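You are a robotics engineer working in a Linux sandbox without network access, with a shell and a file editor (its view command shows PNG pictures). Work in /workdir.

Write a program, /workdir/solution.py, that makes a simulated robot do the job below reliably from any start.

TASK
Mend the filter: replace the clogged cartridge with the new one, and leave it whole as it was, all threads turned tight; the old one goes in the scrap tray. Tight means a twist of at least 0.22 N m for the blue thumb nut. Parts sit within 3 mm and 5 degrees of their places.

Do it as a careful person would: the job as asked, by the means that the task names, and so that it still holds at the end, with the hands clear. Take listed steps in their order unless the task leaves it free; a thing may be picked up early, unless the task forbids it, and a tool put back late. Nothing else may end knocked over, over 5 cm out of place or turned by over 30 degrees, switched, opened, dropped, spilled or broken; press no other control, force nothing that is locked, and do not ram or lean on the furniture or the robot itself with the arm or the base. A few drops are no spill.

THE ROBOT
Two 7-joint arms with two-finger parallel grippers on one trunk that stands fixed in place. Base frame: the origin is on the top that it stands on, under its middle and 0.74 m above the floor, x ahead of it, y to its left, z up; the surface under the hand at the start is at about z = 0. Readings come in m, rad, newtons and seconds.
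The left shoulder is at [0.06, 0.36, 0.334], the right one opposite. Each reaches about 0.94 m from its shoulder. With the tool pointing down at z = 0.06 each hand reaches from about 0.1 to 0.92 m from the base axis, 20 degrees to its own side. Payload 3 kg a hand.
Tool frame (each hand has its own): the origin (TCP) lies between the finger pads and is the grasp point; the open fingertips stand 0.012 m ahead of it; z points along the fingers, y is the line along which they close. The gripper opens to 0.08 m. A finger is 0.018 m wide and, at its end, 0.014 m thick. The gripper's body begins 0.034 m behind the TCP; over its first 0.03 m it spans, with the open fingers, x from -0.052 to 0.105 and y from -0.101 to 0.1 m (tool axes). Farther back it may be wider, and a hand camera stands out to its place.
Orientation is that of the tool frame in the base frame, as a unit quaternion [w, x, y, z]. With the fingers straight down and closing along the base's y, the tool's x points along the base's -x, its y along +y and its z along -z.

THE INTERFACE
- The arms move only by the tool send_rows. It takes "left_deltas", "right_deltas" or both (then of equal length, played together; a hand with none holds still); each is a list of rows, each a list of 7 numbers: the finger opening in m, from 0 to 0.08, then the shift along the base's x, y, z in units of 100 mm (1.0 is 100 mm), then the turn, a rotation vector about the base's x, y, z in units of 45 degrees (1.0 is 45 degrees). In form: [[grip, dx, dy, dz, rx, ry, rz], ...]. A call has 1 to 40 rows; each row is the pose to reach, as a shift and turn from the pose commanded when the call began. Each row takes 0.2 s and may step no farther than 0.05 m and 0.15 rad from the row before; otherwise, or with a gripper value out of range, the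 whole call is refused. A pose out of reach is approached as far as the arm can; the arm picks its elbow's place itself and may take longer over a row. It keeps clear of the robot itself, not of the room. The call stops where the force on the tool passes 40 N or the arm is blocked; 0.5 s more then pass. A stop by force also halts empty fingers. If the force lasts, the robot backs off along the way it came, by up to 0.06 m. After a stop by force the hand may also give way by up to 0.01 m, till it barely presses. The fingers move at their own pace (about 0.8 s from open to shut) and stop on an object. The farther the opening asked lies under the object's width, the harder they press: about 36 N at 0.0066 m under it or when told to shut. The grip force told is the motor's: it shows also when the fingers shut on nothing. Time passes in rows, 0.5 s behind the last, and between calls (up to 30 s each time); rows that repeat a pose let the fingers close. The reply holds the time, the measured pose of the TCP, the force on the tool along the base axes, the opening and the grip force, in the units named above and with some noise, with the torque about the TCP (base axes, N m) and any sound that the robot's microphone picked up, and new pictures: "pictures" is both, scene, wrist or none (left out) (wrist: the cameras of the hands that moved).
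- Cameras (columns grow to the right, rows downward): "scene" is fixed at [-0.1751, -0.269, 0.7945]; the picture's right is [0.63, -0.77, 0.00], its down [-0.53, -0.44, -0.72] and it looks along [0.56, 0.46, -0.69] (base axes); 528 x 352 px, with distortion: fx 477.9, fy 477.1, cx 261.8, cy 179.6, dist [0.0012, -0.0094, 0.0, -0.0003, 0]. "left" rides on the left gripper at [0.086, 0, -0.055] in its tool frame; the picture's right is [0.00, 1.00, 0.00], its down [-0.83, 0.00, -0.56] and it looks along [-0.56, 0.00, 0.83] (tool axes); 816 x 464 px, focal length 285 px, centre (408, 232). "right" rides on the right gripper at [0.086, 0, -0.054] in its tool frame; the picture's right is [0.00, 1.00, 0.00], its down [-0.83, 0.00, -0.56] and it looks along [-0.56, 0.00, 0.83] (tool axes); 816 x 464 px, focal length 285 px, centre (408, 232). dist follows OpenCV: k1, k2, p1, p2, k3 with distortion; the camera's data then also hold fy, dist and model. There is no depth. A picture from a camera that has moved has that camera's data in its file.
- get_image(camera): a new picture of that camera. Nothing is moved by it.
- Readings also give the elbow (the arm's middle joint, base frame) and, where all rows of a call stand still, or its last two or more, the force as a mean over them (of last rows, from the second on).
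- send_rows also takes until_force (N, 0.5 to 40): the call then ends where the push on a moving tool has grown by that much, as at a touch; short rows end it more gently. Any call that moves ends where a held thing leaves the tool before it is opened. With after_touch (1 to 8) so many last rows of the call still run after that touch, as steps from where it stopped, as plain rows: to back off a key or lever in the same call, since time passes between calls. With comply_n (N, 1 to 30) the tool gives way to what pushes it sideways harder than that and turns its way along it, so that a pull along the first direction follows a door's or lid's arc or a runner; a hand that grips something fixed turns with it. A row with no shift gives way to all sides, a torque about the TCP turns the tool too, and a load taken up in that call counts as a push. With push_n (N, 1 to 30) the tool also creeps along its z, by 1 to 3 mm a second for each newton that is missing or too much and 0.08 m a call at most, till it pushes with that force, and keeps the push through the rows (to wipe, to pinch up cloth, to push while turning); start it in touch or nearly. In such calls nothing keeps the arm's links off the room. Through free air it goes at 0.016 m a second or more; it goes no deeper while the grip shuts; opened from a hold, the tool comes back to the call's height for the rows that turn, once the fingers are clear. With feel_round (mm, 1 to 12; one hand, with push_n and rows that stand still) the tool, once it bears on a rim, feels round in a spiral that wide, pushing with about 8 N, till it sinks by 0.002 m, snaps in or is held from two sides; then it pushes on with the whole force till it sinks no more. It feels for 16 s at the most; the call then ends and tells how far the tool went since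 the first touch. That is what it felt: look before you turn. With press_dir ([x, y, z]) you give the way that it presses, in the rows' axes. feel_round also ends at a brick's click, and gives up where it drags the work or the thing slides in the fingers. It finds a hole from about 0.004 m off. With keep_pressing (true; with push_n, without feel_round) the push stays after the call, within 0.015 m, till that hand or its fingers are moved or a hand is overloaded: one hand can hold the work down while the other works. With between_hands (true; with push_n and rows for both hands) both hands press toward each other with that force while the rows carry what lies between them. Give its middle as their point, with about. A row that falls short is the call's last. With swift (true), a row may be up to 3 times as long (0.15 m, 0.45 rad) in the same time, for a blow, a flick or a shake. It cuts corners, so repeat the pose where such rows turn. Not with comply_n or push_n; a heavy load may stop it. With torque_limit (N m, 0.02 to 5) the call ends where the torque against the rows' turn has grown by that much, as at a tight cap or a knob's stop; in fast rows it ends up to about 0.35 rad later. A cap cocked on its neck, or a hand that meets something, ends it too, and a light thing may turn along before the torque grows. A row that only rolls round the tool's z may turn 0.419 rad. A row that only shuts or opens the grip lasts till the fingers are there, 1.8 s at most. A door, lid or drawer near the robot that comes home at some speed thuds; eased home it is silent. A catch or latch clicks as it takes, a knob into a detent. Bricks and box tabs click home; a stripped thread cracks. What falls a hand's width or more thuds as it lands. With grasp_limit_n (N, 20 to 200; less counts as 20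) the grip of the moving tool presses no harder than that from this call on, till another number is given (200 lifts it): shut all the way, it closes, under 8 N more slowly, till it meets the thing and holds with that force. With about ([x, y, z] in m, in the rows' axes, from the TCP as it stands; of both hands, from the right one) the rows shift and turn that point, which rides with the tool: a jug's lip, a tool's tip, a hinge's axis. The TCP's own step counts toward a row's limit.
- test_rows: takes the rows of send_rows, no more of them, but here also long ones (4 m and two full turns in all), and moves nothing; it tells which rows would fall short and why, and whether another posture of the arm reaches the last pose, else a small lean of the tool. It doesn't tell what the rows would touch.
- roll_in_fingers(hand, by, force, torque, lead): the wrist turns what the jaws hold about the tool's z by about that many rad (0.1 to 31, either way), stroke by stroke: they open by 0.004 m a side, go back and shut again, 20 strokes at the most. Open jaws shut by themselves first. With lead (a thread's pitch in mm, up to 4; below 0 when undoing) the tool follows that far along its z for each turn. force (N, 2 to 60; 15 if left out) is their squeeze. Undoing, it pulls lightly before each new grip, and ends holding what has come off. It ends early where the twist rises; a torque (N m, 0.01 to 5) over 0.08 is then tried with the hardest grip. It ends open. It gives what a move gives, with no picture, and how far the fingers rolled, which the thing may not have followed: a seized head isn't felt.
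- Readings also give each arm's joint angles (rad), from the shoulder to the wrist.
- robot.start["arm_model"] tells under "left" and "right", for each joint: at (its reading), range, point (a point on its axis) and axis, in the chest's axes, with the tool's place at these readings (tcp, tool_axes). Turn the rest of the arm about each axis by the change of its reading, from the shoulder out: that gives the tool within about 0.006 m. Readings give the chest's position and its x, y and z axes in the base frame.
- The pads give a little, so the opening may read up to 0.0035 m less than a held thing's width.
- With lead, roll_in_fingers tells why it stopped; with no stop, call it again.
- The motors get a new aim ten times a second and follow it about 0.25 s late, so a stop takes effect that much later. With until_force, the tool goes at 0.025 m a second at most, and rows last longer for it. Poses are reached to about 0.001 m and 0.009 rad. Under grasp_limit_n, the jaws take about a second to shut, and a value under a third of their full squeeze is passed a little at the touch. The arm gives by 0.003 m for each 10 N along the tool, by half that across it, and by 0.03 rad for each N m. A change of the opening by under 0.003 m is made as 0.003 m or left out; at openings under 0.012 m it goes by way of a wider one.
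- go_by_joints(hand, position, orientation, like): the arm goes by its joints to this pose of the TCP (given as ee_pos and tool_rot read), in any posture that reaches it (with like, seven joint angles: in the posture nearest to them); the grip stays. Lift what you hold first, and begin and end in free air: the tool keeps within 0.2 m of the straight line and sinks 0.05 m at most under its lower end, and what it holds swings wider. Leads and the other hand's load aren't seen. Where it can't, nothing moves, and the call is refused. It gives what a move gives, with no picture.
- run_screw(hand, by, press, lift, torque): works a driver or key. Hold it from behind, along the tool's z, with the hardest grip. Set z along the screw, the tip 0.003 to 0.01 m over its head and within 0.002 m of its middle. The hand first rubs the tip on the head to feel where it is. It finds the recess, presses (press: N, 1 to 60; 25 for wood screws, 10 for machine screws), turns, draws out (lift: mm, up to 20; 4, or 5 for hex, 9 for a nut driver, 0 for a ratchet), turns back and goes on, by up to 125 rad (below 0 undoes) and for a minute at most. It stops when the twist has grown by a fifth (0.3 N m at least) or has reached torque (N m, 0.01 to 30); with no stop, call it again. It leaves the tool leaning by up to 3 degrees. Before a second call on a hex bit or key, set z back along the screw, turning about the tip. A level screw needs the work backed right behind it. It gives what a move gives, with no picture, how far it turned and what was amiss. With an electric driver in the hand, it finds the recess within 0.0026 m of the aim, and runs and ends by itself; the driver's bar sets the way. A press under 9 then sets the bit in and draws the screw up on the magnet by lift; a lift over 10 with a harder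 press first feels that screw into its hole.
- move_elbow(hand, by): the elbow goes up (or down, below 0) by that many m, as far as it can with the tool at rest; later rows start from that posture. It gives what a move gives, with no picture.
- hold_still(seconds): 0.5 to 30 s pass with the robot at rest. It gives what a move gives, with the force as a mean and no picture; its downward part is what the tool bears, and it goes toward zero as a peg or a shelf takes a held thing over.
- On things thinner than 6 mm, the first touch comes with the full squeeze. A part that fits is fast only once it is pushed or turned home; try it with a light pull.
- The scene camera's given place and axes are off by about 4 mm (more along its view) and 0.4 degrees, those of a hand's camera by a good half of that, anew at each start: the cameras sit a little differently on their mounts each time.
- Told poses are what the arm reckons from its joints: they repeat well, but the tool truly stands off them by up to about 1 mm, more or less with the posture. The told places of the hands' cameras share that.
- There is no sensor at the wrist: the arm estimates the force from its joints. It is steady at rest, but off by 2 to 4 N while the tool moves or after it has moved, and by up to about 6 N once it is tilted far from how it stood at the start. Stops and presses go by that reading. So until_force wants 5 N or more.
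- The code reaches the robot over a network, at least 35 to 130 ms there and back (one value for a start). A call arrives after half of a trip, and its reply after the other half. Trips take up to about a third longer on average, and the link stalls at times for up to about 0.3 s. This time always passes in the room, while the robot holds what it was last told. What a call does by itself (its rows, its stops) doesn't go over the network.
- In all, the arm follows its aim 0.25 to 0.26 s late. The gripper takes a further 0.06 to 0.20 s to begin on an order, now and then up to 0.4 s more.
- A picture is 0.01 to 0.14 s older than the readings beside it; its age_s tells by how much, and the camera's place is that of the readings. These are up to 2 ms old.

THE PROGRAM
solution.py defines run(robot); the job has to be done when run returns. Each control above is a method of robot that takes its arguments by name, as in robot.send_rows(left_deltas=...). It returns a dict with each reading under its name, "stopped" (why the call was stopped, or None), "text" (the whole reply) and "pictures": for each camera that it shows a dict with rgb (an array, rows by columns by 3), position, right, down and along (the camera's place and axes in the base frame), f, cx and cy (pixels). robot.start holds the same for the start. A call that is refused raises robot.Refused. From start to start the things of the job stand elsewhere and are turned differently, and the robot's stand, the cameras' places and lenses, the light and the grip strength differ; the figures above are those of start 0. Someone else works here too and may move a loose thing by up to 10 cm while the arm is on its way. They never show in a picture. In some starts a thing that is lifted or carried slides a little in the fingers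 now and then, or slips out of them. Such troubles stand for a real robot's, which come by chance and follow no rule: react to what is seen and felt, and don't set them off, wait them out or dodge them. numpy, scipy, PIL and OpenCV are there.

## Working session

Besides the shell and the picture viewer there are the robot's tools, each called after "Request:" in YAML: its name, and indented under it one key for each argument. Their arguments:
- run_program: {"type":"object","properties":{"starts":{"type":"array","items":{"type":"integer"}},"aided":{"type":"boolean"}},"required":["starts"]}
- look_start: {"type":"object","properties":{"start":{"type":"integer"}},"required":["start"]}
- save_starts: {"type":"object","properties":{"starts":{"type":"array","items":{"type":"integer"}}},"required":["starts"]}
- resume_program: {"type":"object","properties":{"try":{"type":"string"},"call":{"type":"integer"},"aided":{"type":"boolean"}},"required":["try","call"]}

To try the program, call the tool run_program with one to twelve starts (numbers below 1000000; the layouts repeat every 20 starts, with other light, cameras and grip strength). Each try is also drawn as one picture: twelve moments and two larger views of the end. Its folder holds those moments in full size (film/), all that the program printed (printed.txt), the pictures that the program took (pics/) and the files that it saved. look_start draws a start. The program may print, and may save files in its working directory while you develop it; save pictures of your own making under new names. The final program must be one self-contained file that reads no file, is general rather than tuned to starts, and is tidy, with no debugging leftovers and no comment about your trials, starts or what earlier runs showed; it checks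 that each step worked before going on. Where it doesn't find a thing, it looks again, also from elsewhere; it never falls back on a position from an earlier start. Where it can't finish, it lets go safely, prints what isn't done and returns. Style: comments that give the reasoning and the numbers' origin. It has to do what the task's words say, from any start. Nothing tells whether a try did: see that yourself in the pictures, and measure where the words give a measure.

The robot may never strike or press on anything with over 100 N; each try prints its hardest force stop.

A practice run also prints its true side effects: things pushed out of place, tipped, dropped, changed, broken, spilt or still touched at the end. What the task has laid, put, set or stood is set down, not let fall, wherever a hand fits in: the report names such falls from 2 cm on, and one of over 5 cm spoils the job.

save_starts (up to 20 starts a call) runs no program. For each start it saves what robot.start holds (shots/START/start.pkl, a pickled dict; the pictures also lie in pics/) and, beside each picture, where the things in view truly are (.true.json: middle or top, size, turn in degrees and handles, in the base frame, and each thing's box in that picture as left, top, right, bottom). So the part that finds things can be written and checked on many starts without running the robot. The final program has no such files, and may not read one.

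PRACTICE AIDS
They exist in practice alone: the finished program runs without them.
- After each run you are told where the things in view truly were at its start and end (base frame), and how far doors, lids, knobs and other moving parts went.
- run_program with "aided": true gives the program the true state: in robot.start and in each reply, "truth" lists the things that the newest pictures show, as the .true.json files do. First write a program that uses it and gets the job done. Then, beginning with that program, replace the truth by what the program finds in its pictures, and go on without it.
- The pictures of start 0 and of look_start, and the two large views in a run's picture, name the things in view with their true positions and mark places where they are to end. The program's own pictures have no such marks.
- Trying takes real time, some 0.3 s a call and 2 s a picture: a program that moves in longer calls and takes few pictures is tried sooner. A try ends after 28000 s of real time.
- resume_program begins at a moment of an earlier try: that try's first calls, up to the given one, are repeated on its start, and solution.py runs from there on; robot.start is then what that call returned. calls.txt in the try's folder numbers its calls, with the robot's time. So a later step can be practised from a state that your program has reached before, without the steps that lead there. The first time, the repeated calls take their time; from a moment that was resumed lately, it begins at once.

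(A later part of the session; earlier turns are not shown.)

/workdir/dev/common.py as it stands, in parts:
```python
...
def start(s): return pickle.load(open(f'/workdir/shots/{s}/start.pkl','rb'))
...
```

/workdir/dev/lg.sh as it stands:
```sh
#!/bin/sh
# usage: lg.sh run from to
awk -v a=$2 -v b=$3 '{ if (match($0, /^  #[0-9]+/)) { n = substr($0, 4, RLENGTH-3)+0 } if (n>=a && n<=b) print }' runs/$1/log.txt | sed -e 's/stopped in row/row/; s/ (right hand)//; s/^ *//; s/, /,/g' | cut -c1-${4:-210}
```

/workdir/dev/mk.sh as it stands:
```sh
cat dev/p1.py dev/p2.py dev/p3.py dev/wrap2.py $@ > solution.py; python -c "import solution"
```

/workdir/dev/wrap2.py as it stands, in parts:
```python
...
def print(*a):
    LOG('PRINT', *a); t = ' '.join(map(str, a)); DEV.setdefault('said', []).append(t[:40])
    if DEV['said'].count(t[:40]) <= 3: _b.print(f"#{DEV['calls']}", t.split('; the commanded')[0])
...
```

View /workdir/runs/022_start107/film.png

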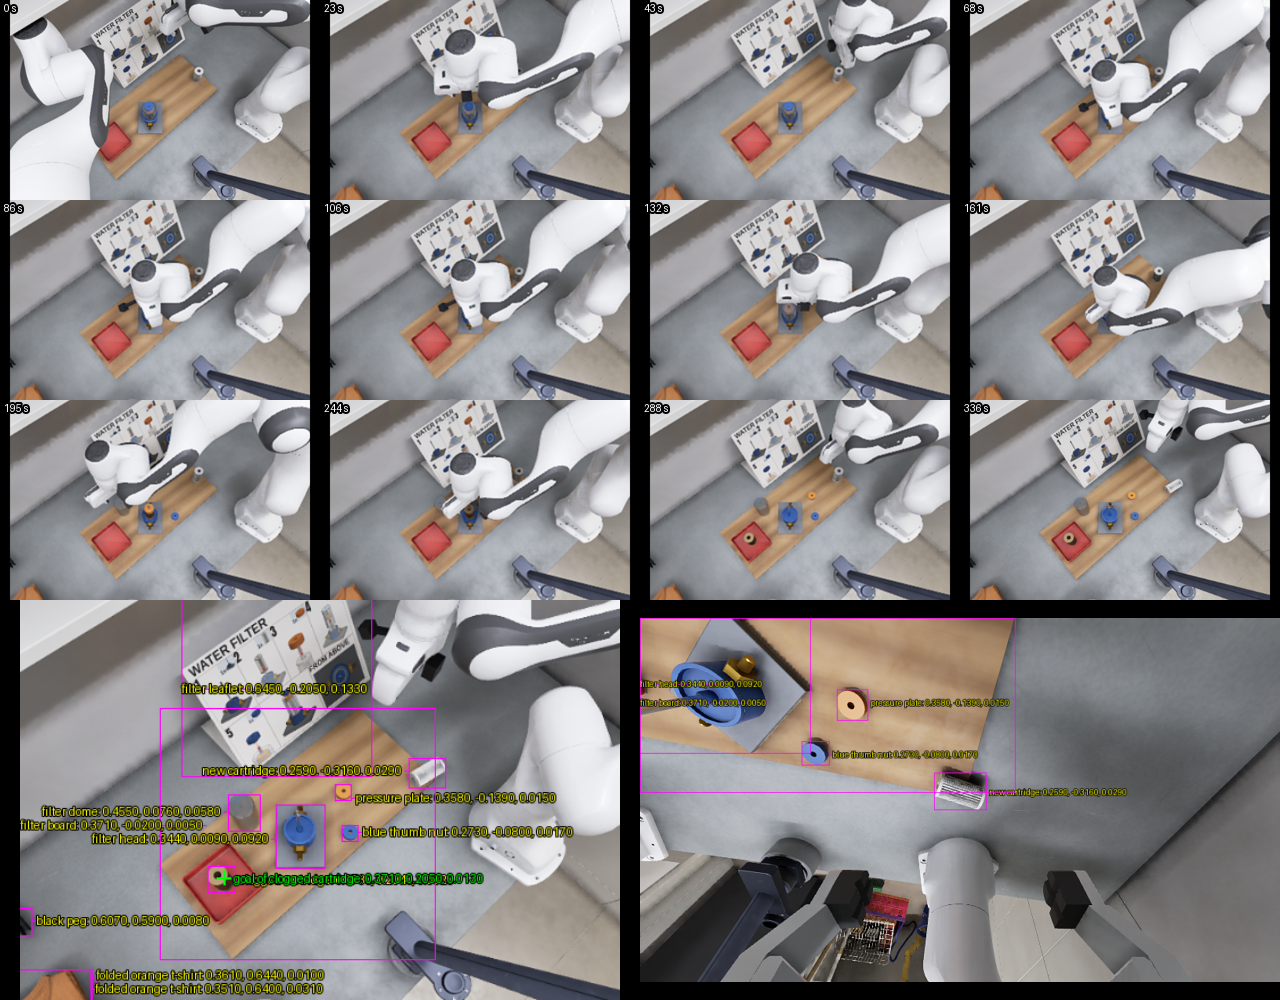

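```bash
cd /workdir && ls runs/022_start107 runs/022_start107/pics | head -80; sed -n 120,200p runs/022_start107/calls.txt | cut -c1-200; grep -n -i "force\b\|stop" runs/022_start111/calls.txt | grep -v until_force | cut -c1-250 | head -30
```

```text
runs/022_start107:
calls.txt
film
film.png
pics
printed.txt
solution.py

runs/022_start107/pics:
000_left.json
000_left.png
000_right.json
000_right.png
000_scene.json
000_scene.png
007_right.json
007_right.png
010_right.json
010_right.png
014_right.json
014_right.png
016_right.json
016_right.png
019_right.json
019_right.png
021_right.json
021_right.png
024_right.json
024_right.png
026_right.json
026_right.png
029_right.json
029_right.png
031_right.json
031_right.png
040_right.json
040_right.png
091_right.json
091_right.png
100_right.json
100_right.png
102_right.json
102_right.png
106_right.json
106_right.png
108_right.json
108_right.png
116_right.json
116_right.png
126_right.json
126_right.png
128_right.json
128_right.png
132_right.json
132_right.png
134_right.json
134_right.png
140_right.json
140_right.png
147_right.json
147_right.png
149_right.json
149_right.png
151_right.json
151_right.png
153_right.json
153_right.png
155_right.json
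155_right.png
158_right.json
158_right.png
160_right.json
160_right.png
162_right.json
162_right.png
164_right.json
164_right.png
166_right.json
166_right.png
171_right.json
120 218.4 s get_image
121 220.5 s send_rows
122 220.6 s get_image
123 224.4 s send_rows
124 224.5 s get_image
125 226.7 s send_rows
126 227.0 s get_image
127 229.2 s send_rows
128 229.3 s get_image
129 231.8 s send_rows
130 231.9 s get_image
131 234.3 s send_rows
132 234.4 s get_image
133 238.2 s send_rows
134 238.3 s get_image
135 241.8 s send_rows
136 241.9 s get_image
137 244.0 s send_rows
138 244.1 s get_image
139 246.1 s send_rows
140 247.3 s send_rows
141 249.1 s send_rows
142 249.2 s get_image
143 251.6 s send_rows
144 251.7 s get_image
145 253.4 s send_rows
146 254.6 s send_rows
147 256.4 s send_rows
148 258.3 s send_rows
149 262.0 s send_rows
150 264.0 s send_rows
151 264.1 s get_image
152 265.3 s send_rows
153 272.5 s send_rows
154 274.6 s send_rows
155 275.8 s send_rows
156 277.6 s send_rows
157 279.4 s send_rows
158 283.2 s send_rows
159 284.2 s send_rows
160 284.3 s get_image
161 288.1 s send_rows
162 288.2 s get_image
163 290.2 s send_rows
164 291.2 s send_rows
165 295.0 s send_rows
166 295.1 s get_image
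167 297.3 s send_rows
168 297.4 s get_image
169 299.2 s send_rows
170 300.4 s send_rows
171 301.7 s send_rows
172 302.6 s send_rows
173 303.6 s send_rows
174 306.2 s send_rows
175 306.3 s get_image
176 308.3 s send_rows
177 308.4 s get_image
178 311.1 s send_rows
179 311.2 s get_image
180 313.4 s send_rows
181 313.5 s get_image
182 315.8 s send_rows
183 315.9 s get_image
184 318.7 s send_rows
185 318.8 s get_image
186 322.6 s send_rows
187 322.7 s get_image
188 328.2 s send_rows
189 331.8 s send_rows
190 331.9 s get_image
191 332.9 s send_rows
192 333.0 s get_image
193 333.9 s send_rows
194 335.5 s send_rows
```

```bash
cd /workdir && cp solution.py dev/keep_022_clean.py && cat runs/022_start111/printed.txt; sh dev/mk.sh; cat dev/t1.py; cat dev/d5.py; cat dev/x_resume.py
```

```text
Setback: the pressure plate is no longer where it was.
The thumb nut is tight, at about 1.03 N m.
The filter is mended, and the clogged cartridge is in the tray.
import sys,time; sys.path.insert(0,'dev')
from vt import *
class FR:
    def __init__(s): s.start=start(0)
for s in range(20):
    T=truth(s); J=Job(FR()); b=J.bench; t=T['scrap tray']; b.tray=place(t,90)
    b.board=np.r_[b.tray[:2]-.225*plan_axes(b.tray[2])[1][:2],b.tray[2]]; b.move_head(place(T['filter head'],90)); b.poses[NEW]=np.r_[T['new cartridge']['centre'],UP]
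    t0=time.time(); out=[]
    a=lambda p:'%d/%d'%tuple(np.round(np.degrees(tool_angles(p.axes))[:2]))
    f=lambda p:None if p is None else '(%.2f,%.2f %s)'%(*p.tcp[:2],a(p))
    for part in (NUT,DOME,PLATE,OLD):
        if part is NUT: hold=np.r_[0,0,NUT.height/2-NUT.depth,-UP]; g=None
        else: g,hold=J.choose_grasp(part,[J.can_set_down(part,UPRIGHT,part is OLD)])
        b.take(part); J.hand.part,J.hand.hold=part,hold
        spot = PLATE in b.stack and placement(b, PLATE, np.r_[0, 0, PLATE.height / 2, -UP])
        p,_=J.choose_spot([footprint(spot)] if part is DOME and spot else ()); b.poses[part]=b.resting(part,in_base(hold,*p)); out.append((a(g) if g else '')+f(p))
    out.append('|')
    for part in (NEW,PLATE,DOME,NUT):
        g,hold=J.choose_grasp(part,[fits_over_rod]); b.take(part); J.hand.part,J.hand.hold=part,hold
        room = b.room(*J.hand.carrying(np.r_[b.head[:2],part.seat],YAWS), gape(part), b.obstacles(at_rod=True))
        k=np.argmax(np.minimum(room, AMPLE_ROOM) - .004 * np.abs(YAWS))
        out.append(f'{a(g)}>{np.degrees(YAWS[k]):.0f}[{room[k]*1000:.0f}]'); b.stack.append(part); b.move_head(b.head)
    print(s,np.round(b.head[:2],2),*out,round(time.time()-t0,1),flush=True)
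from vt import *
def eyes(s):
    j=s['job']; b=Bench(); b.board,b.tray,b.head=j['board'],j['tray'],j['head']; b.stack=[BYNAME[n] for n in j['stack']]; b.poses={BYNAME[n]:p for n,p in j['poses'].items()}
    e=Eyes.__new__(Eyes); e.bench=b; return e
if __name__=='__main__':
  t=np.r_[.4134,-.0855,.038,.966,-.259,0]
  for s in [s for s in allshots('*lookouts*','017_start10') if 27<s['call']<88]:
    e=eyes(s); v=mkview(s); e.hide_others(v,DOME); model=part_model(DOME)
    for step,da,blur in ((.005,12,1.6),(.005,12,2.5),(.006,7.5,2.2)):
        t0=time.time()
        xy=e.flat_guesses(step); m=np.column_stack([xy,e.bench.level(xy)+DOME.radius]); m=m[v.free[v.cells(v.pixels(m))]>0]; m=m[np.linalg.norm(m-v.eye,axis=1)<.48]
        G=np.vstack([np.hstack([m,np.tile(a,(len(m),1))]) for a in plan_axes(np.radians(np.arange(0,180,da)))[0]])
        out=[]
        for g in scan(v,model,G,blur,6):
            p,q=refine([v],model,g,(.004,.004,.003,.1,.1,.1)); out.append(f"{np.hypot(*(g-t)[:2])*1000:.0f}:{q:.2f}")
        print(s['call'],step,da,blur,len(G),*out,round(time.time()-t0,1))


# ---- resume helper (development only) ----
_STATES = {145: [OLD, PLATE, DOME], 235: [NEW, PLATE]}
_init3 = Job.__init__
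def _init4(self, robot):
    _init3(self, robot)
    stack = _STATES[min(_STATES, key=lambda t: abs(t - robot.start['t']))]
    self.bench.stack = list(stack)
    self.sound = sum(a is b for a, b in zip(stack, WHOLE)) if stack[:1] == [NEW] else 0
    self.missing = {p: None for p in (NEW, OLD, PLATE, NUT, DOME) if p not in stack}
Job.__init__ = _init4
```

Request:
run_program:
  starts: [107,111]
  aided: true

```text
start 107: the program ran to its end; ended at 561 s after 321 calls; force stops 0; side effects: none; picture: runs/023_start107/film.png
truly, at the start (base frame, m): filter head middle [0.344, 0.009, 0.092], turned -41.0 degrees; new cartridge middle [0.347, -0.294, 0.048], turned 115.0 degrees; pressure plate middle [0.344, 0.009, 0.143], turned -41.0 degrees; filter dome middle [0.344, 0.009, 0.108], turned -41.0 degrees; blue thumb nut middle [0.344, 0.009, 0.164], turned -41.0 degrees; clogged cartridge middle [0.344, 0.009, 0.098], turned -41.0 degrees; scrap tray top [0.371, 0.205, 0.013], turned 90.0 degrees; scrap tray middle [0.371, 0.205, 0.024], turned -90.0 degrees; filter leaflet middle [0.645, -0.205, 0.133], turned -89.0 degrees; filter board middle [0.371, -0.02, 0.005], turned -90.0 degrees
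truly, at the end (base frame, m): filter head middle [0.344, 0.009, 0.092], turned -41.0 degrees; new cartridge middle [0.344, 0.009, 0.098], turned 110.0 degrees; pressure plate middle [0.344, 0.01, 0.143], turned -23.0 degrees; filter dome middle [0.345, 0.01, 0.107], turned -42.0 degrees; blue thumb nut middle [0.344, 0.009, 0.164], turned -90.0 degrees; clogged cartridge middle [0.369, 0.204, 0.052], turned -12.0 degrees; scrap tray top [0.371, 0.205, 0.013], turned 90.0 degrees; scrap tray middle [0.371, 0.205, 0.024], turned -90.0 degrees; folded orange t-shirt middle [0.351, 0.64, 0.031], turned -89.0 degrees; folded orange t-shirt middle [0.361, 0.644, 0.01], turned -91.0 degrees; filter board middle [0.371, -0.02, 0.005], turned -90.0 degrees; peg tin middle [0.606, 0.75, 0.028], turned 90.0 degrees; teal peg middle [0.607, 0.655, 0.008], turned -96.0 degrees; black peg middle [0.607, 0.59, 0.008], turned -82.0 degrees
#312 The thumb nut is tight, at about 0.47 N m.
#321 The filter is mended, and the clogged cartridge is in the tray.
t=561 real=922 calls=321

start 111: the program ran to its end; ended at 519 s after 303 calls; force stops 0; side effects: none; picture: runs/023_start111/film.png
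truly, at the start (base frame, m): filter head middle [0.31, 0.011, 0.092], turned -91.0 degrees; new cartridge middle [0.41, -0.292, 0.048], turned 112.0 degrees; pressure plate middle [0.31, 0.011, 0.143], turned -91.0 degrees; filter dome middle [0.31, 0.011, 0.108], turned -91.0 degrees; blue thumb nut middle [0.31, 0.011, 0.164], turned -91.0 degrees; clogged cartridge middle [0.31, 0.011, 0.098], turned -91.0 degrees; scrap tray top [0.371, 0.205, 0.013], turned 90.0 degrees; scrap tray middle [0.371, 0.205, 0.024], turned -90.0 degrees; filter board middle [0.371, -0.02, 0.005], turned -90.0 degrees; filter leaflet middle [0.628, -0.289, 0.133], turned -93.0 degrees
truly, at the end (base frame, m): filter head middle [0.309, 0.011, 0.092], turned -91.0 degrees; new cartridge middle [0.31, 0.011, 0.098], turned 112.0 degrees; pressure plate middle [0.309, 0.011, 0.143], turned -91.0 degrees; filter dome middle [0.309, 0.012, 0.107], turned -92.0 degrees; blue thumb nut middle [0.309, 0.011, 0.164], turned -141.0 degrees; clogged cartridge middle [0.373, 0.203, 0.052], turned -77.0 degrees; scrap tray top [0.371, 0.205, 0.013], turned 90.0 degrees; scrap tray middle [0.371, 0.205, 0.024], turned -90.0 degrees; folded orange t-shirt middle [0.351, 0.64, 0.031], turned -89.0 degrees; folded orange t-shirt middle [0.361, 0.644, 0.01], turned -91.0 degrees; filter board middle [0.371, -0.02, 0.005], turned -90.0 degrees; orange t-shirt middle [0.104, 0.684, 0.036], its own corners (two of the hem, then the upper outer ends) [[0.025, 0.68, 0.005], [0.097, 0.688, 0.005], [0.153, 0.586, 0.005], [0.049, 0.761, 0.005]], the middle of its top edge [0.188, 0.661, 0.009], 20% lying open; white wash basket middle [0.101, 0.675, 0.04], turned -90.0 degrees; peg tin middle [0.606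, 0.75, 0.028], turned 90.0 degrees; teal peg middle [0.607, 0.655, 0.008], turned -96.0 degrees; black peg middle [0.607, 0.59, 0.008], turned -82.0 degrees
#294 The thumb nut is tight, at about 0.51 N m.
#303 The filter is mended, and the clogged cartridge is in the tray.
t=520 real=816 calls=303
```

```bash
cd /workdir && head -3 runs/022_start111/calls.txt; awk 'NR>0{d=$2-p; p=$2; if ($1>=175) printf "%s:%s%.1f ", $1, ($4=="get_image"?"IMG":""), d}' runs/022_start111/calls.txt; echo; echo; sh dev/lg.sh 023_start111 215 303 150 | grep '^#' | awk '{print $1,$2,$3,$4}' | tr '\n' ';' | cut -c1-5000
```

```text
1 1.5 s send_rows
2 2.5 s send_rows
3 3.8 s send_rows
175:3.0 176:IMG0.2 177:1.7 178:IMG0.0 179:2.0 180:IMG0.1 181:3.2 182:IMG0.1 183:3.2 184:IMG0.1 185:2.5 186:IMG0.1 187:3.8 188:IMG0.1 189:1.2 190:IMG0.1 191:1.4 192:0.9 193:6.2 194:IMG0.1 195:2.2 196:IMG0.1 197:1.1 198:1.2 199:2.4 200:3.9 201:IMG0.1 202:1.0 203:0.7 204:1.2 205:1.2 206:4.2 207:IMG0.1 208:1.5 209:1.1 210:4.1 211:1.2 212:1.1 213:1.4 214:IMG0.1 215:1.8 216:IMG0.1 217:1.0 218:0.8 219:3.3 220:IMG0.1 221:2.4 222:IMG0.1 223:1.7 224:1.1 225:2.4 226:1.7 227:IMG0.1 228:1.0 229:4.4 230:1.1 231:1.2 232:4.5 233:IMG0.1 234:0.9 235:0.8 236:1.4 237:0.7 238:0.8 239:1.3 240:0.8 241:0.8 242:1.2 243:0.8 244:0.8 245:1.6 246:1.2 247:1.1 248:1.0 249:IMG0.0 250:2.1 251:IMG0.1 252:1.0 253:1.1 254:6.4 255:IMG0.0 256:2.4 257:IMG0.1 258:1.2 259:1.1 260:2.4 261:2.0 262:IMG0.0 263:1.0 264:0.7 265:1.2 266:1.2 267:2.7 268:1.0 269:0.9 270:4.2 271:4.2 272:IMG0.0 273:0.9 274:0.8 275:1.1 276:2.0 277:1.1 278:1.2 279:IMG0.1 280:1.7 281:3.2 282:0.9 283:3.2 284:1.5 285:3.2 286:1.3 287:3.2 288:1.7 289:4.0 290:1.1 291:3.2 292:1.6 293:3.2 294:1.0 295:3.1 296:1.5 297:3.2 298:1.2 299:3.2 300:1.6 301:6.0 302:1.0 303:3.1 304:1.5 305:1.4 306:1.2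 307:0.8 308:1.5 309:1.9 310:0.7 311:0.8 312:0.8 313:0.7 314:0.8 315:0.8 316:0.7 317:0.8 318:0.8 319:0.7 320:0.8 321:0.7 322:0.8 323:1.1 324:2.3 325:1.5 326:5.9 327:1.4 328:3.2 329:1.6 330:1.3 331:0.9 332:0.8 333:1.5 334:1.5 335:0.8 336:0.7 337:0.8 338:1.0 339:1.1 340:3.7 341:IMG0.1 342:2.0 343:IMG0.1 344:1.2 345:IMG0.0 346:0.8 347:1.6 

#215 t=371/539 r go<peck<thread_on<put_on;#216 t=372/540 r go<peck<thread_on<put_on;#217 t=373/543 r sink<peck<thread_on<put_on;#218 t=374/544 r go<peck<thread_on<put_on;#219 t=375/545 r go<peck<thread_on<put_on;#220 t=376/549 r sink<peck<thread_on<put_on;#221 t=378/551 r jaws<let_go<put_on;#222 t=379/551 r go<rise<rise_clear<travel;#223 t=380/552 r go<travel<look_at<inspect;#224 shot 46 look_at<inspect<finish;#225 t=382/554 r go<travel<look_at<pick;#226 shot 47 look_at<pick<put_on;#227 t=383/556 r go<travel<pick<put_on;#228 t=384/557 r jaws<pick<put_on;#229 t=390/561 r go<lower<pick<put_on;#230 shot 48 pick<put_on;#231 t=392/564 r go<lower<pick<put_on;#232 shot 49 pick<put_on;#233 t=394/566 r jaws<grip<pick<put_on;#234 t=395/568 r go<rise<pick<put_on;#235 t=397/572 r go<rise<rise_clear<pick;#236 t=399/575 r go<travel<thread_on<put_on;#237 shot 50 check_hold<thread_on<put_on;#238 t=400/577 r go<thread_on<put_on;#239 t=401/578 r go<lower<lower_exactly<thread_on;#240 t=402/580 r go<lower_exactly<thread_on<put_on;#241 t=403/581 r go<lower_exactly<thread_on<put_on;#242 t=406/587 r sink<thread_on<put_on;#243 t=407/589 r jaws<let_go<put_on;#244 t=408/589 r go<rise<rise_clear<travel;#245 t=412/592 r go<travel<look_at<inspect;#246 t=416/595 r go<travel<look_at<inspect;#247 shot 51 look_at<inspect<reach_nut<screw_down;#248 t=417/597 r go<reach_nut<screw_down<finish;#249 t=418/597 r roll<reach_nut<screw_down<finish;#250 t=419/598 r jaws<reach_nut<screw_down<finish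;#251 t=421/599 r go<lower<lower_exactly<reach_nut;#252 t=422/600 r go<lower_exactly<reach_nut<screw_down;#253 t=423/601 r go<lower_exactly<reach_nut<screw_down;#254 shot 52 reach_nut<screw_down<finish;#255 t=425/604 r jaws<screw_down<finish;#256 t=428/616 r roll<screw_down<finish;#257 t=429/618 r jaws<screw_down<finish;#258 t=432/620 r roll<screw_down<finish;#259 t=433/623 r jaws<screw_down<finish;#260 t=438/641 r roll<screw_down<finish;#261 t=439/643 r jaws<screw_down<finish;#262 t=442/646 r roll<screw_down<finish;#263 t=444/650 r jaws<screw_down<finish;#264 t=447/661 r roll<screw_down<finish;#265 t=448/663 r jaws<screw_down<finish;#266 t=451/665 r roll<screw_down<finish;#267 t=452/669 r jaws<screw_down<finish;#268 t=456/681 r roll<screw_down<finish;#269 t=457/682 r jaws<screw_down<finish;#270 t=460/685 r roll<screw_down<finish;#271 t=461/687 r jaws<screw_down<finish;#272 t=466/702 r roll<screw_down<finish;#273 t=467/704 r jaws<screw_down<finish;#274 t=470/706 r roll<screw_down<finish;#275 t=472/710 r jaws<screw_down<finish;#276 t=480/737 r roll<screw_down<finish;#277 t=481/739 r jaws<screw_down<finish;#278 t=484/741 r roll<screw_down<finish;#279 t=486/745 r jaws<screw_down<finish;#280 t=491/767 r roll<screw_down<finish;#281 t=492/768 r jaws<screw_down<finish;#282 t=496/771 r roll<screw_down<finish;#283 t=497/775 r jaws<screw_down<finish;#284 t=499/782 r roll<screw_down<finish;#285 t=500/784 r jaws<screw_down<finish;#286 t=501/784 r go<screw_down<finish;#287 t=502/785 r roll<tighten<screw_down<finish;#288 t=504/790 r jaws<tighten<screw_down<finish;#289 t=505/792 r roll<tighten<screw_down<finish;#290 t=506/795 r roll<tighten<screw_down<finish;#291 t=506/798 r roll<tighten<screw_down<finish;#292 t=507/801 r roll<tighten<screw_down<finish;#293 t=508/804 r roll<tighten<screw_down<finish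;#294 t=509/806 r jaws<tighten<screw_down<finish;#295 t=510/807 r go<rise<rise_clear<travel;#296 t=514/809 r go<travel<look_at<inspect;#297 shot 53 look_at<inspect<finish;#298 t=516/812 r go<travel<look_at;#299 shot 54 look_at;#300 t=517/813 r go<travel<look_at<look_over;#301 shot 55 look_at<look_over;#302 t=518/815 l go<rise<leave;#303 t=520/816 r go<rise<leave;
```

View /workdir/runs/022_start111/film.png

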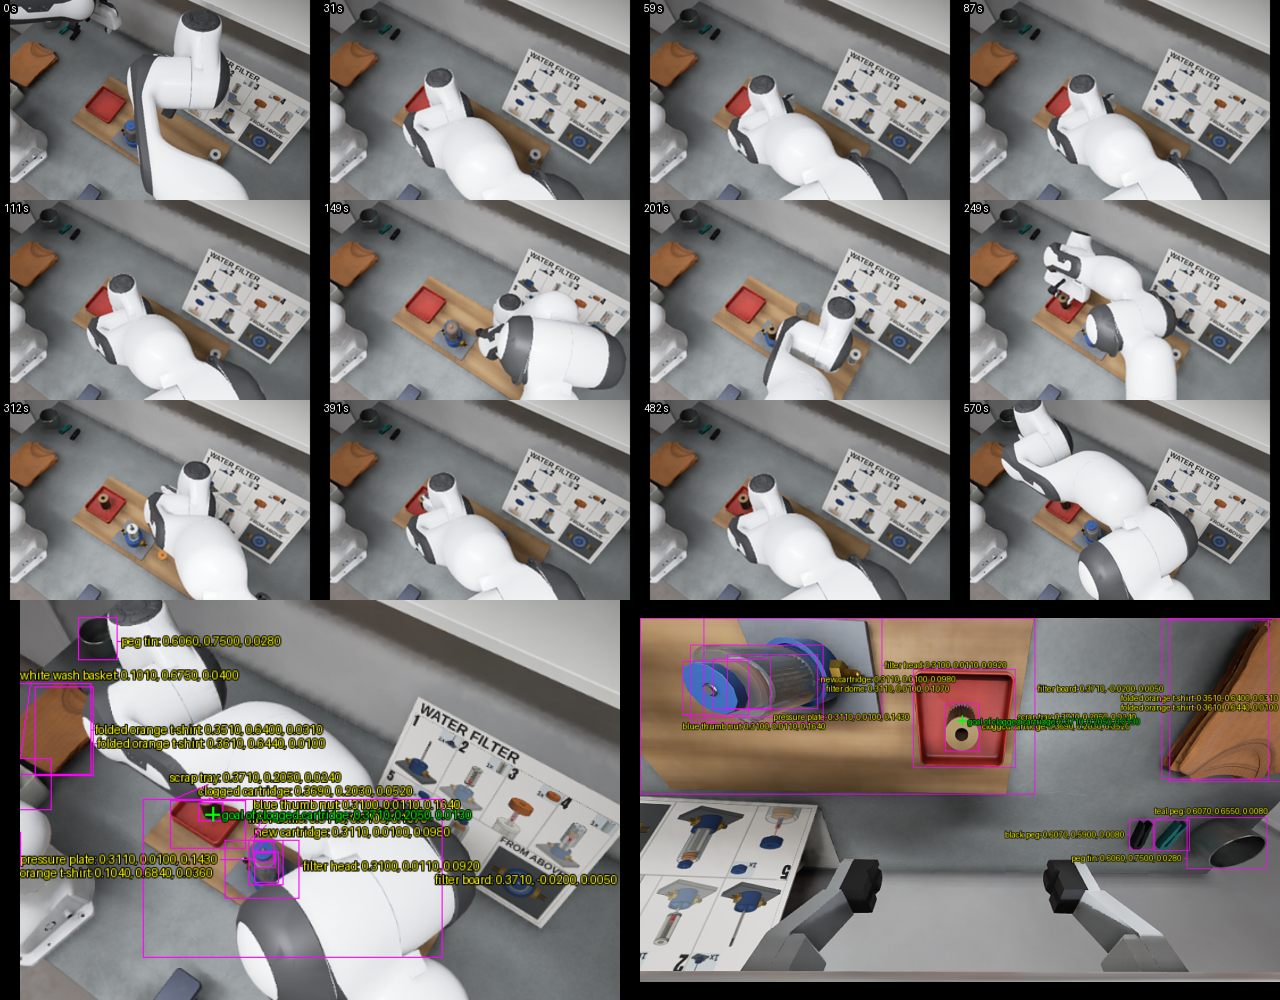

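```bash
cd /workdir && cat > solution.py <<'E'
def run(robot):
    print('\n'.join(l[:260] for l in robot.start['text'].split('\n') if not l.startswith(('left', 'chest'))))
E
sh dev/lg.sh 023_start111 251 294 230 | grep -v 'jaws<'
```

```text
#251 t=421/599 r go<lower<lower_exactly<reach_nut p=[309.3,11.2,185.5] F=[0.8,-0.5,2.8] Tz=0.06 w=0.05 q4=2.56 q7=-3.32
#252 t=422/600 r go<lower_exactly<reach_nut<screw_down p=[309.2,10.9,181.7] F=[0.8,-0.2,3.0] Tz=0.19 w=0.05 q4=2.57 q7=-3.31
#253 t=423/601 r go<lower_exactly<reach_nut<screw_down p=[309.1,11.1,177.2] F=[1.5,0.1,3.0] Tz=0.1 w=0.05 q4=2.57 q7=-3.31
#254 shot 52 reach_nut<screw_down<finish
fit fit_at_rest<track<reach_nut q=0.75 x=[309.3,10.7,172.0] [-0.0,-0.0,1.0] d=[0.1,-0.2,0.5]
#256 t=428/616 r roll<screw_down<finish p=[309.2,11.1,176.4] F=[-0.4,-0.2,1.3] Tz=0.11 w=0.0353 q4=2.57 q7=1.92
#258 t=432/620 r roll<screw_down<finish p=[309.3,10.9,177.0] F=[-1.0,0.8,1.3] Tz=-0.03 w=0.0463 q4=2.57 q7=-3.35
#260 t=438/641 r roll<screw_down<finish p=[308.7,11.4,175.4] F=[0.5,1.0,-0.5] Tz=0.06 w=0.0344 q4=2.57 q7=1.89 || nut=[0.309,0.011,0.169] tilt 0 yaw 5.0
#262 t=442/646 r roll<screw_down<finish p=[308.3,11.9,175.7] F=[-0.5,-0.9,0.4] Tz=0.06 w=0.0463 q4=2.57 q7=-3.35
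#264 t=447/661 r roll<screw_down<finish p=[308.8,11.1,174.3] F=[-0.8,0.2,-0.7] Tz=-0.03 w=0.0335 q4=2.57 q7=1.89
#266 t=451/665 r roll<screw_down<finish p=[308.7,12.0,174.2] F=[-1.0,1.4,1.2] Tz=0.08 w=0.0455 q4=2.57 q7=-3.35
#268 t=456/681 r roll<screw_down<finish p=[308.7,11.3,173.2] F=[-0.5,0.4,0.9] Tz=0.16 w=0.0351 q4=2.57 q7=1.90 || nut=[0.309,0.011,0.167] tilt 0 yaw 124.0
#270 t=460/685 r roll<screw_down<finish p=[308.8,11.8,173.4] F=[-0.9,0.5,0.5] Tz=-0.03 w=0.0461 q4=2.57 q7=-3.35
#272 t=466/702 r roll<screw_down<finish p=[308.6,11.7,172.1] F=[0.9,1.8,1.9] Tz=-0.22 w=0.0344 q4=2.57 q7=1.89
#274 t=470/706 r roll<screw_down<finish p=[309.1,11.7,172.2] F=[-1.4,1.2,0.9] Tz=0.02 w=0.0463 q4=2.57 q7=-3.35
#276 t=480/737 r roll<screw_down<finish p=[308.8,11.5,171.5] F=[-0.5,0.5,1.3] Tz=0.02 w=0.0333 q4=2.57 q7=1.90 || nut=[0.309,0.011,0.165] tilt 0 yaw -117.0
#278 t=484/741 r roll<screw_down<finish p=[309.2,11.6,171.2] F=[-0.1,0.4,-0.1] Tz=0.15 w=0.0463 q4=2.57 q7=-3.37
#280 t=491/767 r roll<screw_down<finish p=[308.6,11.5,170.3] F=[-0.2,0.5,1.2] Tz=0.02 w=0.0349 q4=2.57 q7=1.88
#282 t=496/771 r roll<screw_down<finish p=[309.0,12.1,170.9] F=[0.2,-1.1,0.8] Tz=0.13 w=0.0461 q4=2.57 q7=-3.35
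#284 t=499/782 r roll<screw_down<finish p=[309.2,11.2,170.7] F=[-0.6,0.9,1.5] Tz=0.18 w=0.034 q4=2.57 q7=-2.15 row 8: the torque grew by the amount asked
#286 t=501/784 r go<screw_down<finish p=[309.0,11.2,169.6] F=[-0.3,0.3,2.2] Tz=0.26 w=0.0461 q4=2.57 q7=-2.15
#287 t=502/785 r roll<tighten<screw_down<finish p=[309.0,11.0,170.4] F=[-0.7,1.1,0.6] Tz=0.09 w=0.0461 q4=2.57 q7=-0.99
#289 t=505/792 r roll<tighten<screw_down<finish p=[309.0,11.0,170.0] F=[-0.6,0.1,0.1] Tz=0.37 w=0.0347 q4=2.57 q7=-0.94
#290 t=506/795 r roll<tighten<screw_down<finish p=[308.9,11.0,170.0] F=[-0.2,0.7,0.7] Tz=0.27 w=0.0347 q4=2.57 q7=-0.87
#291 t=506/798 r roll<tighten<screw_down<finish p=[308.9,11.0,170.0] F=[-0.5,-1.0,1.4] Tz=0.19 w=0.0347 q4=2.57 q7=-0.81
#292 t=507/801 r roll<tighten<screw_down<finish p=[308.9,11.0,170.0] F=[-0.9,-0.6,0.4] Tz=0.43 w=0.0347 q4=2.57 q7=-0.74
#293 t=508/804 r roll<tighten<screw_down<finish p=[308.9,11.0,170.0] F=[-1.1,-0.7,1.7] Tz=0.4 w=0.0347 q4=2.57 q7=-0.67
PRINT The thumb nut is tight,at about 0.51 N m.
```

Request:
resume_program:
  try: "022_start111"
  call: 305

```text
start 111: the program ran to its end; ended at 518 s after 0 calls; force stops 1, the hardest at 40 N; side effects: wf nut is still touched; picture: runs/024_start111/film.png
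truly, at the start (base frame, m): filter head middle [0.31, 0.011, 0.092], turned -91.0 degrees; new cartridge middle [0.41, -0.292, 0.048], turned 112.0 degrees; pressure plate middle [0.31, 0.011, 0.143], turned -91.0 degrees; filter dome middle [0.31, 0.011, 0.108], turned -91.0 degrees; blue thumb nut middle [0.31, 0.011, 0.164], turned -91.0 degrees; clogged cartridge middle [0.31, 0.011, 0.098], turned -91.0 degrees; scrap tray top [0.371, 0.205, 0.013], turned 90.0 degrees; scrap tray middle [0.371, 0.205, 0.024], turned -90.0 degrees; filter board middle [0.371, -0.02, 0.005], turned -90.0 degrees; filter leaflet middle [0.628, -0.289, 0.133], turned -93.0 degrees
truly, at the end (base frame, m): filter head middle [0.31, 0.011, 0.092], turned -91.0 degrees; new cartridge middle [0.311, 0.01, 0.098], turned 111.0 degrees; pressure plate middle [0.311, 0.011, 0.143], turned 102.0 degrees; filter dome middle [0.311, 0.01, 0.108], turned -91.0 degrees; blue thumb nut middle [0.31, 0.011, 0.165], turned -134.0 degrees; clogged cartridge middle [0.369, 0.203, 0.052], turned -91.0 degrees; scrap tray top [0.371, 0.205, 0.013], turned 90.0 degrees; filter board middle [0.371, -0.02, 0.005], turned -90.0 degrees; scrap tray middle [0.371, 0.205, 0.024], turned -90.0 degrees; folded orange t-shirt middle [0.351, 0.64, 0.031], turned -89.0 degrees; folded orange t-shirt middle [0.361, 0.644, 0.01], turned -91.0 degrees; orange t-shirt middle [0.104, 0.684, 0.036], its own corners (two of the hem, then the upper outer ends) [[0.025, 0.68, 0.005], [0.097, 0.688, 0.005], [0.153, 0.586, 0.005], [0.049, 0.761, 0.005]], the middle of its top edge [0.188, 0.661, 0.009], 20% lying open; white wash basket middle [0.101, 0.675, 0.04], turned -90.0 degrees; peg tin middle [0.606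, 0.75, 0.028], turned 90.0 degrees; teal peg middle [0.607, 0.655, 0.008], turned -96.0 degrees; black peg middle [0.607, 0.59, 0.008], turned -82.0 degrees
t: 517.7
right_ee_pos: [0.3096, 0.0101, 0.1718]
right_tool_rot: [0.001, 0.938, 0.347, 0.0]
right_contact_force: [-0.4, 0.4, 0.2]
right_torque: [-0.14, -0.13, 0.17]
right_gripper_width: 0.0349
right_grasp_force: 37.1
right_joint angles: [0.541, -0.023, 0.438, 2.571, 0.014, 0.59, -2.882]
right_elbow: [0.1, -0.2948, 0.652]
right joints allow a turn about the tool's z of: [4.887, -0.698]
stops so far: 1, the hardest at 40 N
stopped in row 3 (right hand): the torque grew by the amount asked; the commanded pose is now the measured one
```

Request:
resume_program:
  try: "022_start111"
  call: 210

```text
start 111: the program ran to its end; ended at 365 s after 0 calls; force stops 0; side effects: wf plate is still touched; picture: runs/025_start111/film.png
truly, at the start (base frame, m): filter head middle [0.31, 0.011, 0.092], turned -91.0 degrees; new cartridge middle [0.41, -0.292, 0.048], turned 112.0 degrees; pressure plate middle [0.31, 0.011, 0.143], turned -91.0 degrees; filter dome middle [0.31, 0.011, 0.108], turned -91.0 degrees; blue thumb nut middle [0.31, 0.011, 0.164], turned -91.0 degrees; clogged cartridge middle [0.31, 0.011, 0.098], turned -91.0 degrees; scrap tray top [0.371, 0.205, 0.013], turned 90.0 degrees; scrap tray middle [0.371, 0.205, 0.024], turned -90.0 degrees; filter board middle [0.371, -0.02, 0.005], turned -90.0 degrees; filter leaflet middle [0.628, -0.289, 0.133], turned -93.0 degrees
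truly, at the end (base frame, m): filter head middle [0.31, 0.011, 0.092], turned -91.0 degrees; new cartridge middle [0.31, 0.011, 0.098], turned 111.0 degrees; pressure plate middle [0.31, 0.012, 0.143], turned 102.0 degrees; filter dome middle [0.456, -0.033, 0.058], turned -106.0 degrees; blue thumb nut middle [0.431, -0.141, 0.017], turned -143.0 degrees; clogged cartridge middle [0.368, 0.203, 0.052], turned -91.0 degrees; scrap tray top [0.371, 0.205, 0.013], turned 90.0 degrees; filter board middle [0.371, -0.02, 0.005], turned -90.0 degrees; scrap tray middle [0.371, 0.205, 0.024], turned -90.0 degrees; folded orange t-shirt middle [0.351, 0.64, 0.031], turned -89.0 degrees; folded orange t-shirt middle [0.361, 0.644, 0.01], turned -91.0 degrees; orange t-shirt middle [0.104, 0.684, 0.036], its own corners (two of the hem, then the upper outer ends) [[0.025, 0.68, 0.005], [0.097, 0.688, 0.005], [0.153, 0.586, 0.005], [0.049, 0.761, 0.005]], the middle of its top edge [0.188, 0.661, 0.009], 20% lying open; white wash basket middle [0.101, 0.675, 0.04], turned -90.0 degrees; peg tin middle [0.606, 0.75, 0.028], turned 90.0 degrees; teal peg middle [0.607, 0.655, 0.008], turned -96.0 degrees; black peg middle [0.607, 0.59, 0.008], turned -82.0 degrees
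t: 364.8
right_ee_pos: [0.3097, 0.0114, 0.1523]
right_tool_rot: [0.131, 0.003, 0.991, 0.0]
right_contact_force: [-1.6, -0.2, 3.6]
right_mean force: [-2.09, -0.64, 5.47]
right_torque: [-0.08, -0.15, 0.18]
right_gripper_width: 0.0362
right_grasp_force: 37.1
right_joint angles: [0.328, 0.016, 0.653, 2.632, -0.595, 0.415, 1.522]
right_elbow: [0.111, -0.2901, 0.6491]
right joints allow a turn about the tool's z of: [0.524, -5.061]
the right tool went since the first touch: [-0.0005, 0.0003, -0.017]
stopped in row 4 (right hand): it sank and bears again, or is held from two sides; the commanded pose is now the measured one
```

```bash
cd /workdir && awk 'NR>0{d=$2-p; p=$2; if ($1<175) printf "%s:%s%.1f ", $1, ($4=="get_image"?"IMG":""), d}' runs/022_start111/calls.txt; echo; cat dev/vt.py dev/common.py | head -70
```

```text
1:1.5 2:1.0 3:1.3 4:2.7 5:2.4 6:IMG0.1 7:7.0 8:IMG0.1 9:3.4 10:3.2 11:IMG0.0 12:1.4 13:IMG0.1 14:3.4 15:IMG0.0 16:3.5 17:IMG0.0 18:3.0 19:IMG0.0 20:4.3 21:IMG0.1 22:3.8 23:IMG0.0 24:3.9 25:IMG0.1 26:0.8 27:0.8 28:1.1 29:2.2 30:1.2 31:1.1 32:IMG0.1 33:2.4 34:3.2 35:1.7 36:3.2 37:1.6 38:3.2 39:1.1 40:3.2 41:1.5 42:3.1 43:1.2 44:3.2 45:1.4 46:3.2 47:1.0 48:3.1 49:1.5 50:3.1 51:1.0 52:3.2 53:1.4 54:3.2 55:1.0 56:0.7 57:1.8 58:3.2 59:1.7 60:3.1 61:1.0 62:0.8 63:1.4 64:3.1 65:1.5 66:3.1 67:1.0 68:0.8 69:0.9 70:6.0 71:4.9 72:IMG0.1 73:1.2 74:7.3 75:2.4 76:1.0 77:2.4 78:2.1 79:IMG0.1 80:2.2 81:IMG0.1 82:1.0 83:0.8 84:1.1 85:IMG0.1 86:2.4 87:IMG0.1 88:1.7 89:1.1 90:2.0 91:2.1 92:IMG0.1 93:1.1 94:7.4 95:2.4 96:1.0 97:1.7 98:1.4 99:IMG0.1 100:2.1 101:IMG0.0 102:1.0 103:1.0 104:1.2 105:IMG0.0 106:2.4 107:IMG0.1 108:1.5 109:1.2 110:1.1 111:2.8 112:IMG0.1 113:1.1 114:7.5 115:2.4 116:1.2 117:2.4 118:2.5 119:IMG0.1 120:3.2 121:IMG0.1 122:2.1 123:IMG0.0 124:2.0 125:1.0 126:1.8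 127:IMG0.0 128:2.4 129:IMG0.1 130:1.7 131:1.2 132:2.0 133:2.0 134:IMG0.0 135:1.2 136:7.2 137:2.3 138:0.9 139:1.8 140:2.0 141:IMG0.1 142:3.8 143:IMG0.0 144:2.0 145:1.0 146:3.7 147:IMG0.1 148:2.2 149:IMG0.1 150:1.7 151:1.2 152:2.4 153:2.7 154:IMG0.1 155:1.0 156:4.3 157:1.2 158:1.2 159:5.0 160:0.9 161:1.4 162:2.0 163:IMG0.0 164:2.3 165:IMG0.1 166:1.0 167:0.9 168:6.2 169:IMG0.0 170:2.3 171:2.1 172:IMG0.1 173:2.0 174:IMG0.1 
import sys,time; sys.path.insert(0,'/workdir/dev')
from common import *
exec(open('/workdir/dev/p1.py').read()+open('/workdir/dev/p2.py').read()+open('/workdir/dev/p3.py').read())
PARTS=dict(nut=NUT,dome=DOME,plate=PLATE,old=OLD,new=NEW)
BYNAME={p.name:p for p in PARTS.values()}; SHORT={p.name:k for k,p in PARTS.items()}
def tool(s):
    r=s['r']; return np.array(r['right_ee_pos']),Rotation.from_quat(np.roll(r['right_tool_rot'],-1)).as_matrix()
def mkview(s,mount=None):
    j=s.get('job')
    if mount is None: mount=j['mount'] if j else np.zeros(6)
    return View(s['pic'],tool(s)[0],s['r']['right_gripper_width']+(.005 if j and j['held'] else 0),mount)
def draw(v,models,box=None,k=3):
    im=cv2.resize(v.picture['rgb'],None,fx=k,fy=k,interpolation=cv2.INTER_CUBIC); allp=[]
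    for i,(P,T,W) in enumerate(models):
        uv=v.pixels(P)[W]; allp.append(uv)
        for p in uv:
            ok=v.free[v.cells(p)]
            cv2.circle(im,tuple(int(q) for q in ((p+.5)*k-.5)*16),14,[(0,255,0),(255,0,0),(255,255,0)][i%3] if ok else (255,0,255),-1,cv2.LINE_AA,4)
    if box is None:
        a=np.vstack(allp); lo=np.maximum(a.min(0)-12,0).astype(int); hi=(a.max(0)+12).astype(int); box=(*lo,*hi)
    return im[box[1]*k:box[3]*k,box[0]*k:box[2]*k]
def place(t,off=0): 
    return np.r_[t['centre'][:2],(np.radians(t['yaw']+off)+np.pi/2)%np.pi-np.pi/2]
def allshots(pat,runs='014'):
    for f in sorted(glob.glob(f'/workdir/runs/{runs}{"" if "start" in runs else "*"}/shot_{pat}.pkl')):
        yield dict(pickle.load(open(f,'rb')),name=f.split('/')[-2]+'/'+os.path.basename(f)[5:8])
def shot(run,n):
    f=glob.glob(f'/workdir/runs/{run}/shot_{n:03d}_*.pkl')[0]; return dict(pickle.load(open(f,'rb')),name=f'{run}/{n}')
import json,pickle,numpy as np
def truth(s):
    T={}
    for c in ['scene','left','right']:
        j=json.load(open(f'/workdir/shots/{s}/pics/000_{c}.true.json'))
        for t in j['things']:
            if 'centre' in t: T[t['name']]=t
    return T
def start(s): return pickle.load(open(f'/workdir/shots/{s}/start.pkl','rb'))
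import glob,os
from PIL import Image, ImageDraw
def montage(ims,cols,out,scale=1):
    ims=[Image.fromarray(i) if isinstance(i,np.ndarray) else i for i in ims]
    w=int(max(i.size[0] for i in ims)*scale); h=int(max(i.size[1] for i in ims)*scale)
    rows=(len(ims)+cols-1)//cols
    M=Image.new('RGB',(w*cols,h*rows))
    for k,i in enumerate(ims): M.paste(i.resize((int(i.size[0]*scale),int(i.size[1]*scale)),Image.LANCZOS),((k%cols)*w,(k//cols)*h))
    M.save(out)
def shots(run,pat='*'):
    return [dict(pickle.load(open(f,'rb')),name=os.path.basename(f)) for f in sorted(glob.glob(f'/workdir/runs/{run}*/shot_{pat}.pkl'))]
def label(rgb,t):
    im=Image.fromarray(np.ascontiguousarray(rgb)); ImageDraw.Draw(im).text((3,3),t,fill=(255,255,0)); return im
def ray(pic,u,v):
    return np.array(pic['along'])+np.array(pic['right'])*(u-pic['cx'])/pic['f']+np.array(pic['down'])*(v-pic['cy'])/pic['f']
def onz(pic,u,v,z):
    d=ray(pic,u,v); p=np.array(pic['position']); return p+d*(z-p[2])/d[2]
def proj(pic,P):
    d=np.asarray(P,float)-np.array(pic['position']); w=d@np.array(pic['along'])
    return np.stack([pic['cx']+pic['f']*(d@np.array(pic['right']))/w,pic['cy']+pic['f']*(d@np.array(pic['down']))/w],-1)
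import cv2
def ortho(pic,z,x0,x1,y0,y1,res):
    xs=np.arange(x1,x0,-res); ys=np.arange(y1,y0,-res)
    X,Y=np.meshgrid(xs,ys,indexing='ij'); P=np.stack([X,Y,np.full_like(X,z)],-1)
    uv=proj(pic,P).astype(np.float32); w=(P-pic['position'])@pic['along']; uv[w<=0]=-10
    return cv2.remap(pic['rgb'],uv[...,0]-.5,uv[...,1]-.5,cv2.INTER_LINEAR)
```

Request:
resume_program:
  try: "022_start111"
  call: 248

```text
start 111: the program ran to its end; ended at 413 s after 0 calls; force stops 1, the hardest at 40 N; side effects: none; picture: runs/026_start111/film.png
truly, at the start (base frame, m): filter head middle [0.31, 0.011, 0.092], turned -91.0 degrees; new cartridge middle [0.41, -0.292, 0.048], turned 112.0 degrees; pressure plate middle [0.31, 0.011, 0.143], turned -91.0 degrees; filter dome middle [0.31, 0.011, 0.108], turned -91.0 degrees; blue thumb nut middle [0.31, 0.011, 0.164], turned -91.0 degrees; clogged cartridge middle [0.31, 0.011, 0.098], turned -91.0 degrees; scrap tray top [0.371, 0.205, 0.013], turned 90.0 degrees; scrap tray middle [0.371, 0.205, 0.024], turned -90.0 degrees; filter board middle [0.371, -0.02, 0.005], turned -90.0 degrees; filter leaflet middle [0.628, -0.289, 0.133], turned -93.0 degrees
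truly, at the end (base frame, m): filter head middle [0.31, 0.011, 0.092], turned -91.0 degrees; new cartridge middle [0.311, 0.011, 0.098], turned 111.0 degrees; pressure plate middle [0.31, 0.012, 0.143], turned 102.0 degrees; filter dome middle [0.31, 0.011, 0.108], turned -91.0 degrees; blue thumb nut middle [0.431, -0.141, 0.017], turned -143.0 degrees; clogged cartridge middle [0.368, 0.203, 0.052], turned -91.0 degrees; scrap tray top [0.371, 0.205, 0.013], turned 90.0 degrees; filter board middle [0.371, -0.02, 0.005], turned -90.0 degrees; scrap tray middle [0.371, 0.205, 0.024], turned -90.0 degrees; folded orange t-shirt middle [0.351, 0.64, 0.031], turned -89.0 degrees; folded orange t-shirt middle [0.361, 0.644, 0.01], turned -91.0 degrees; orange t-shirt middle [0.104, 0.684, 0.036], its own corners (two of the hem, then the upper outer ends) [[0.025, 0.68, 0.005], [0.097, 0.688, 0.005], [0.153, 0.586, 0.005], [0.049, 0.761, 0.005]], the middle of its top edge [0.188, 0.661, 0.009], 20% lying open; white wash basket middle [0.101, 0.675, 0.04], turned -90.0 degrees; peg tin middle [0.606, 0.75, 0.028], turned 90.0 degrees; teal peg middle [0.607, 0.655, 0.008], turned -96.0 degrees; black peg middle [0.607, 0.59, 0.008], turned -82.0 degrees
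t: 412.7
right_ee_pos: [0.3102, 0.0109, 0.2151]
right_tool_rot: [-0.001, -0.001, 1.0, -0.001]
right_contact_force: [-0.4, 0.8, -1.2]
right_torque: [-0.16, 0.09, 0.05]
right_gripper_width: 0.0796
right_grasp_force: 0.0
right_joint angles: [0.463, -0.133, 0.52, 2.539, 0.101, 0.721, 0.901]
right_elbow: [0.068, -0.3101, 0.6571]
right joints allow a turn about the tool's z of: [1.222, -4.538]
stops so far: 1, the hardest at 40 N
```

Request:
resume_program:
  try: "022_start111"
  call: 236

```text
start 111: the program ran to its end; ended at 401 s after 0 calls; force stops 0; side effects: wf dome is still touched; picture: runs/027_start111/film.png
truly, at the start (base frame, m): filter head middle [0.31, 0.011, 0.092], turned -91.0 degrees; new cartridge middle [0.41, -0.292, 0.048], turned 112.0 degrees; pressure plate middle [0.31, 0.011, 0.143], turned -91.0 degrees; filter dome middle [0.31, 0.011, 0.108], turned -91.0 degrees; blue thumb nut middle [0.31, 0.011, 0.164], turned -91.0 degrees; clogged cartridge middle [0.31, 0.011, 0.098], turned -91.0 degrees; scrap tray top [0.371, 0.205, 0.013], turned 90.0 degrees; scrap tray middle [0.371, 0.205, 0.024], turned -90.0 degrees; filter board middle [0.371, -0.02, 0.005], turned -90.0 degrees; filter leaflet middle [0.628, -0.289, 0.133], turned -93.0 degrees
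truly, at the end (base frame, m): filter head middle [0.31, 0.011, 0.092], turned -91.0 degrees; new cartridge middle [0.311, 0.011, 0.098], turned 111.0 degrees; pressure plate middle [0.31, 0.012, 0.143], turned 102.0 degrees; filter dome middle [0.311, 0.011, 0.111], turned -91.0 degrees; blue thumb nut middle [0.431, -0.141, 0.017], turned -143.0 degrees; clogged cartridge middle [0.368, 0.203, 0.052], turned -91.0 degrees; scrap tray top [0.371, 0.205, 0.013], turned 90.0 degrees; filter board middle [0.371, -0.02, 0.005], turned -90.0 degrees; scrap tray middle [0.371, 0.205, 0.024], turned -90.0 degrees; folded orange t-shirt middle [0.351, 0.64, 0.031], turned -89.0 degrees; folded orange t-shirt middle [0.361, 0.644, 0.01], turned -91.0 degrees; orange t-shirt middle [0.104, 0.684, 0.036], its own corners (two of the hem, then the upper outer ends) [[0.025, 0.68, 0.005], [0.097, 0.688, 0.005], [0.153, 0.586, 0.005], [0.049, 0.761, 0.005]], the middle of its top edge [0.188, 0.661, 0.009], 20% lying open; white wash basket middle [0.101, 0.675, 0.04], turned -90.0 degrees; peg tin middle [0.606, 0.75, 0.028], turned 90.0 degrees; teal peg middle [0.607, 0.655, 0.008], turned -96.0 degrees; black peg middle [0.607, 0.59, 0.008], turned -82.0 degrees
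t: 400.6
right_ee_pos: [0.3108, 0.0109, 0.1486]
right_tool_rot: [-0.001, -0.001, 1.0, -0.001]
right_contact_force: [0.1, -0.2, 1.6]
right_torque: [0.04, 0.09, 0.11]
right_gripper_width: 0.0574
right_grasp_force: 36.9
right_joint angles: [0.45, 0.049, 0.52, 2.573, -0.047, 0.529, 1.007]
right_elbow: [0.121, -0.2851, 0.6461]
right joints allow a turn about the tool's z of: [1.047, -5.411]
stopped in row 4 (right hand): the force on the tool changed by as much as was asked; the commanded pose now lies on the row's line, as far along as the tool got
```

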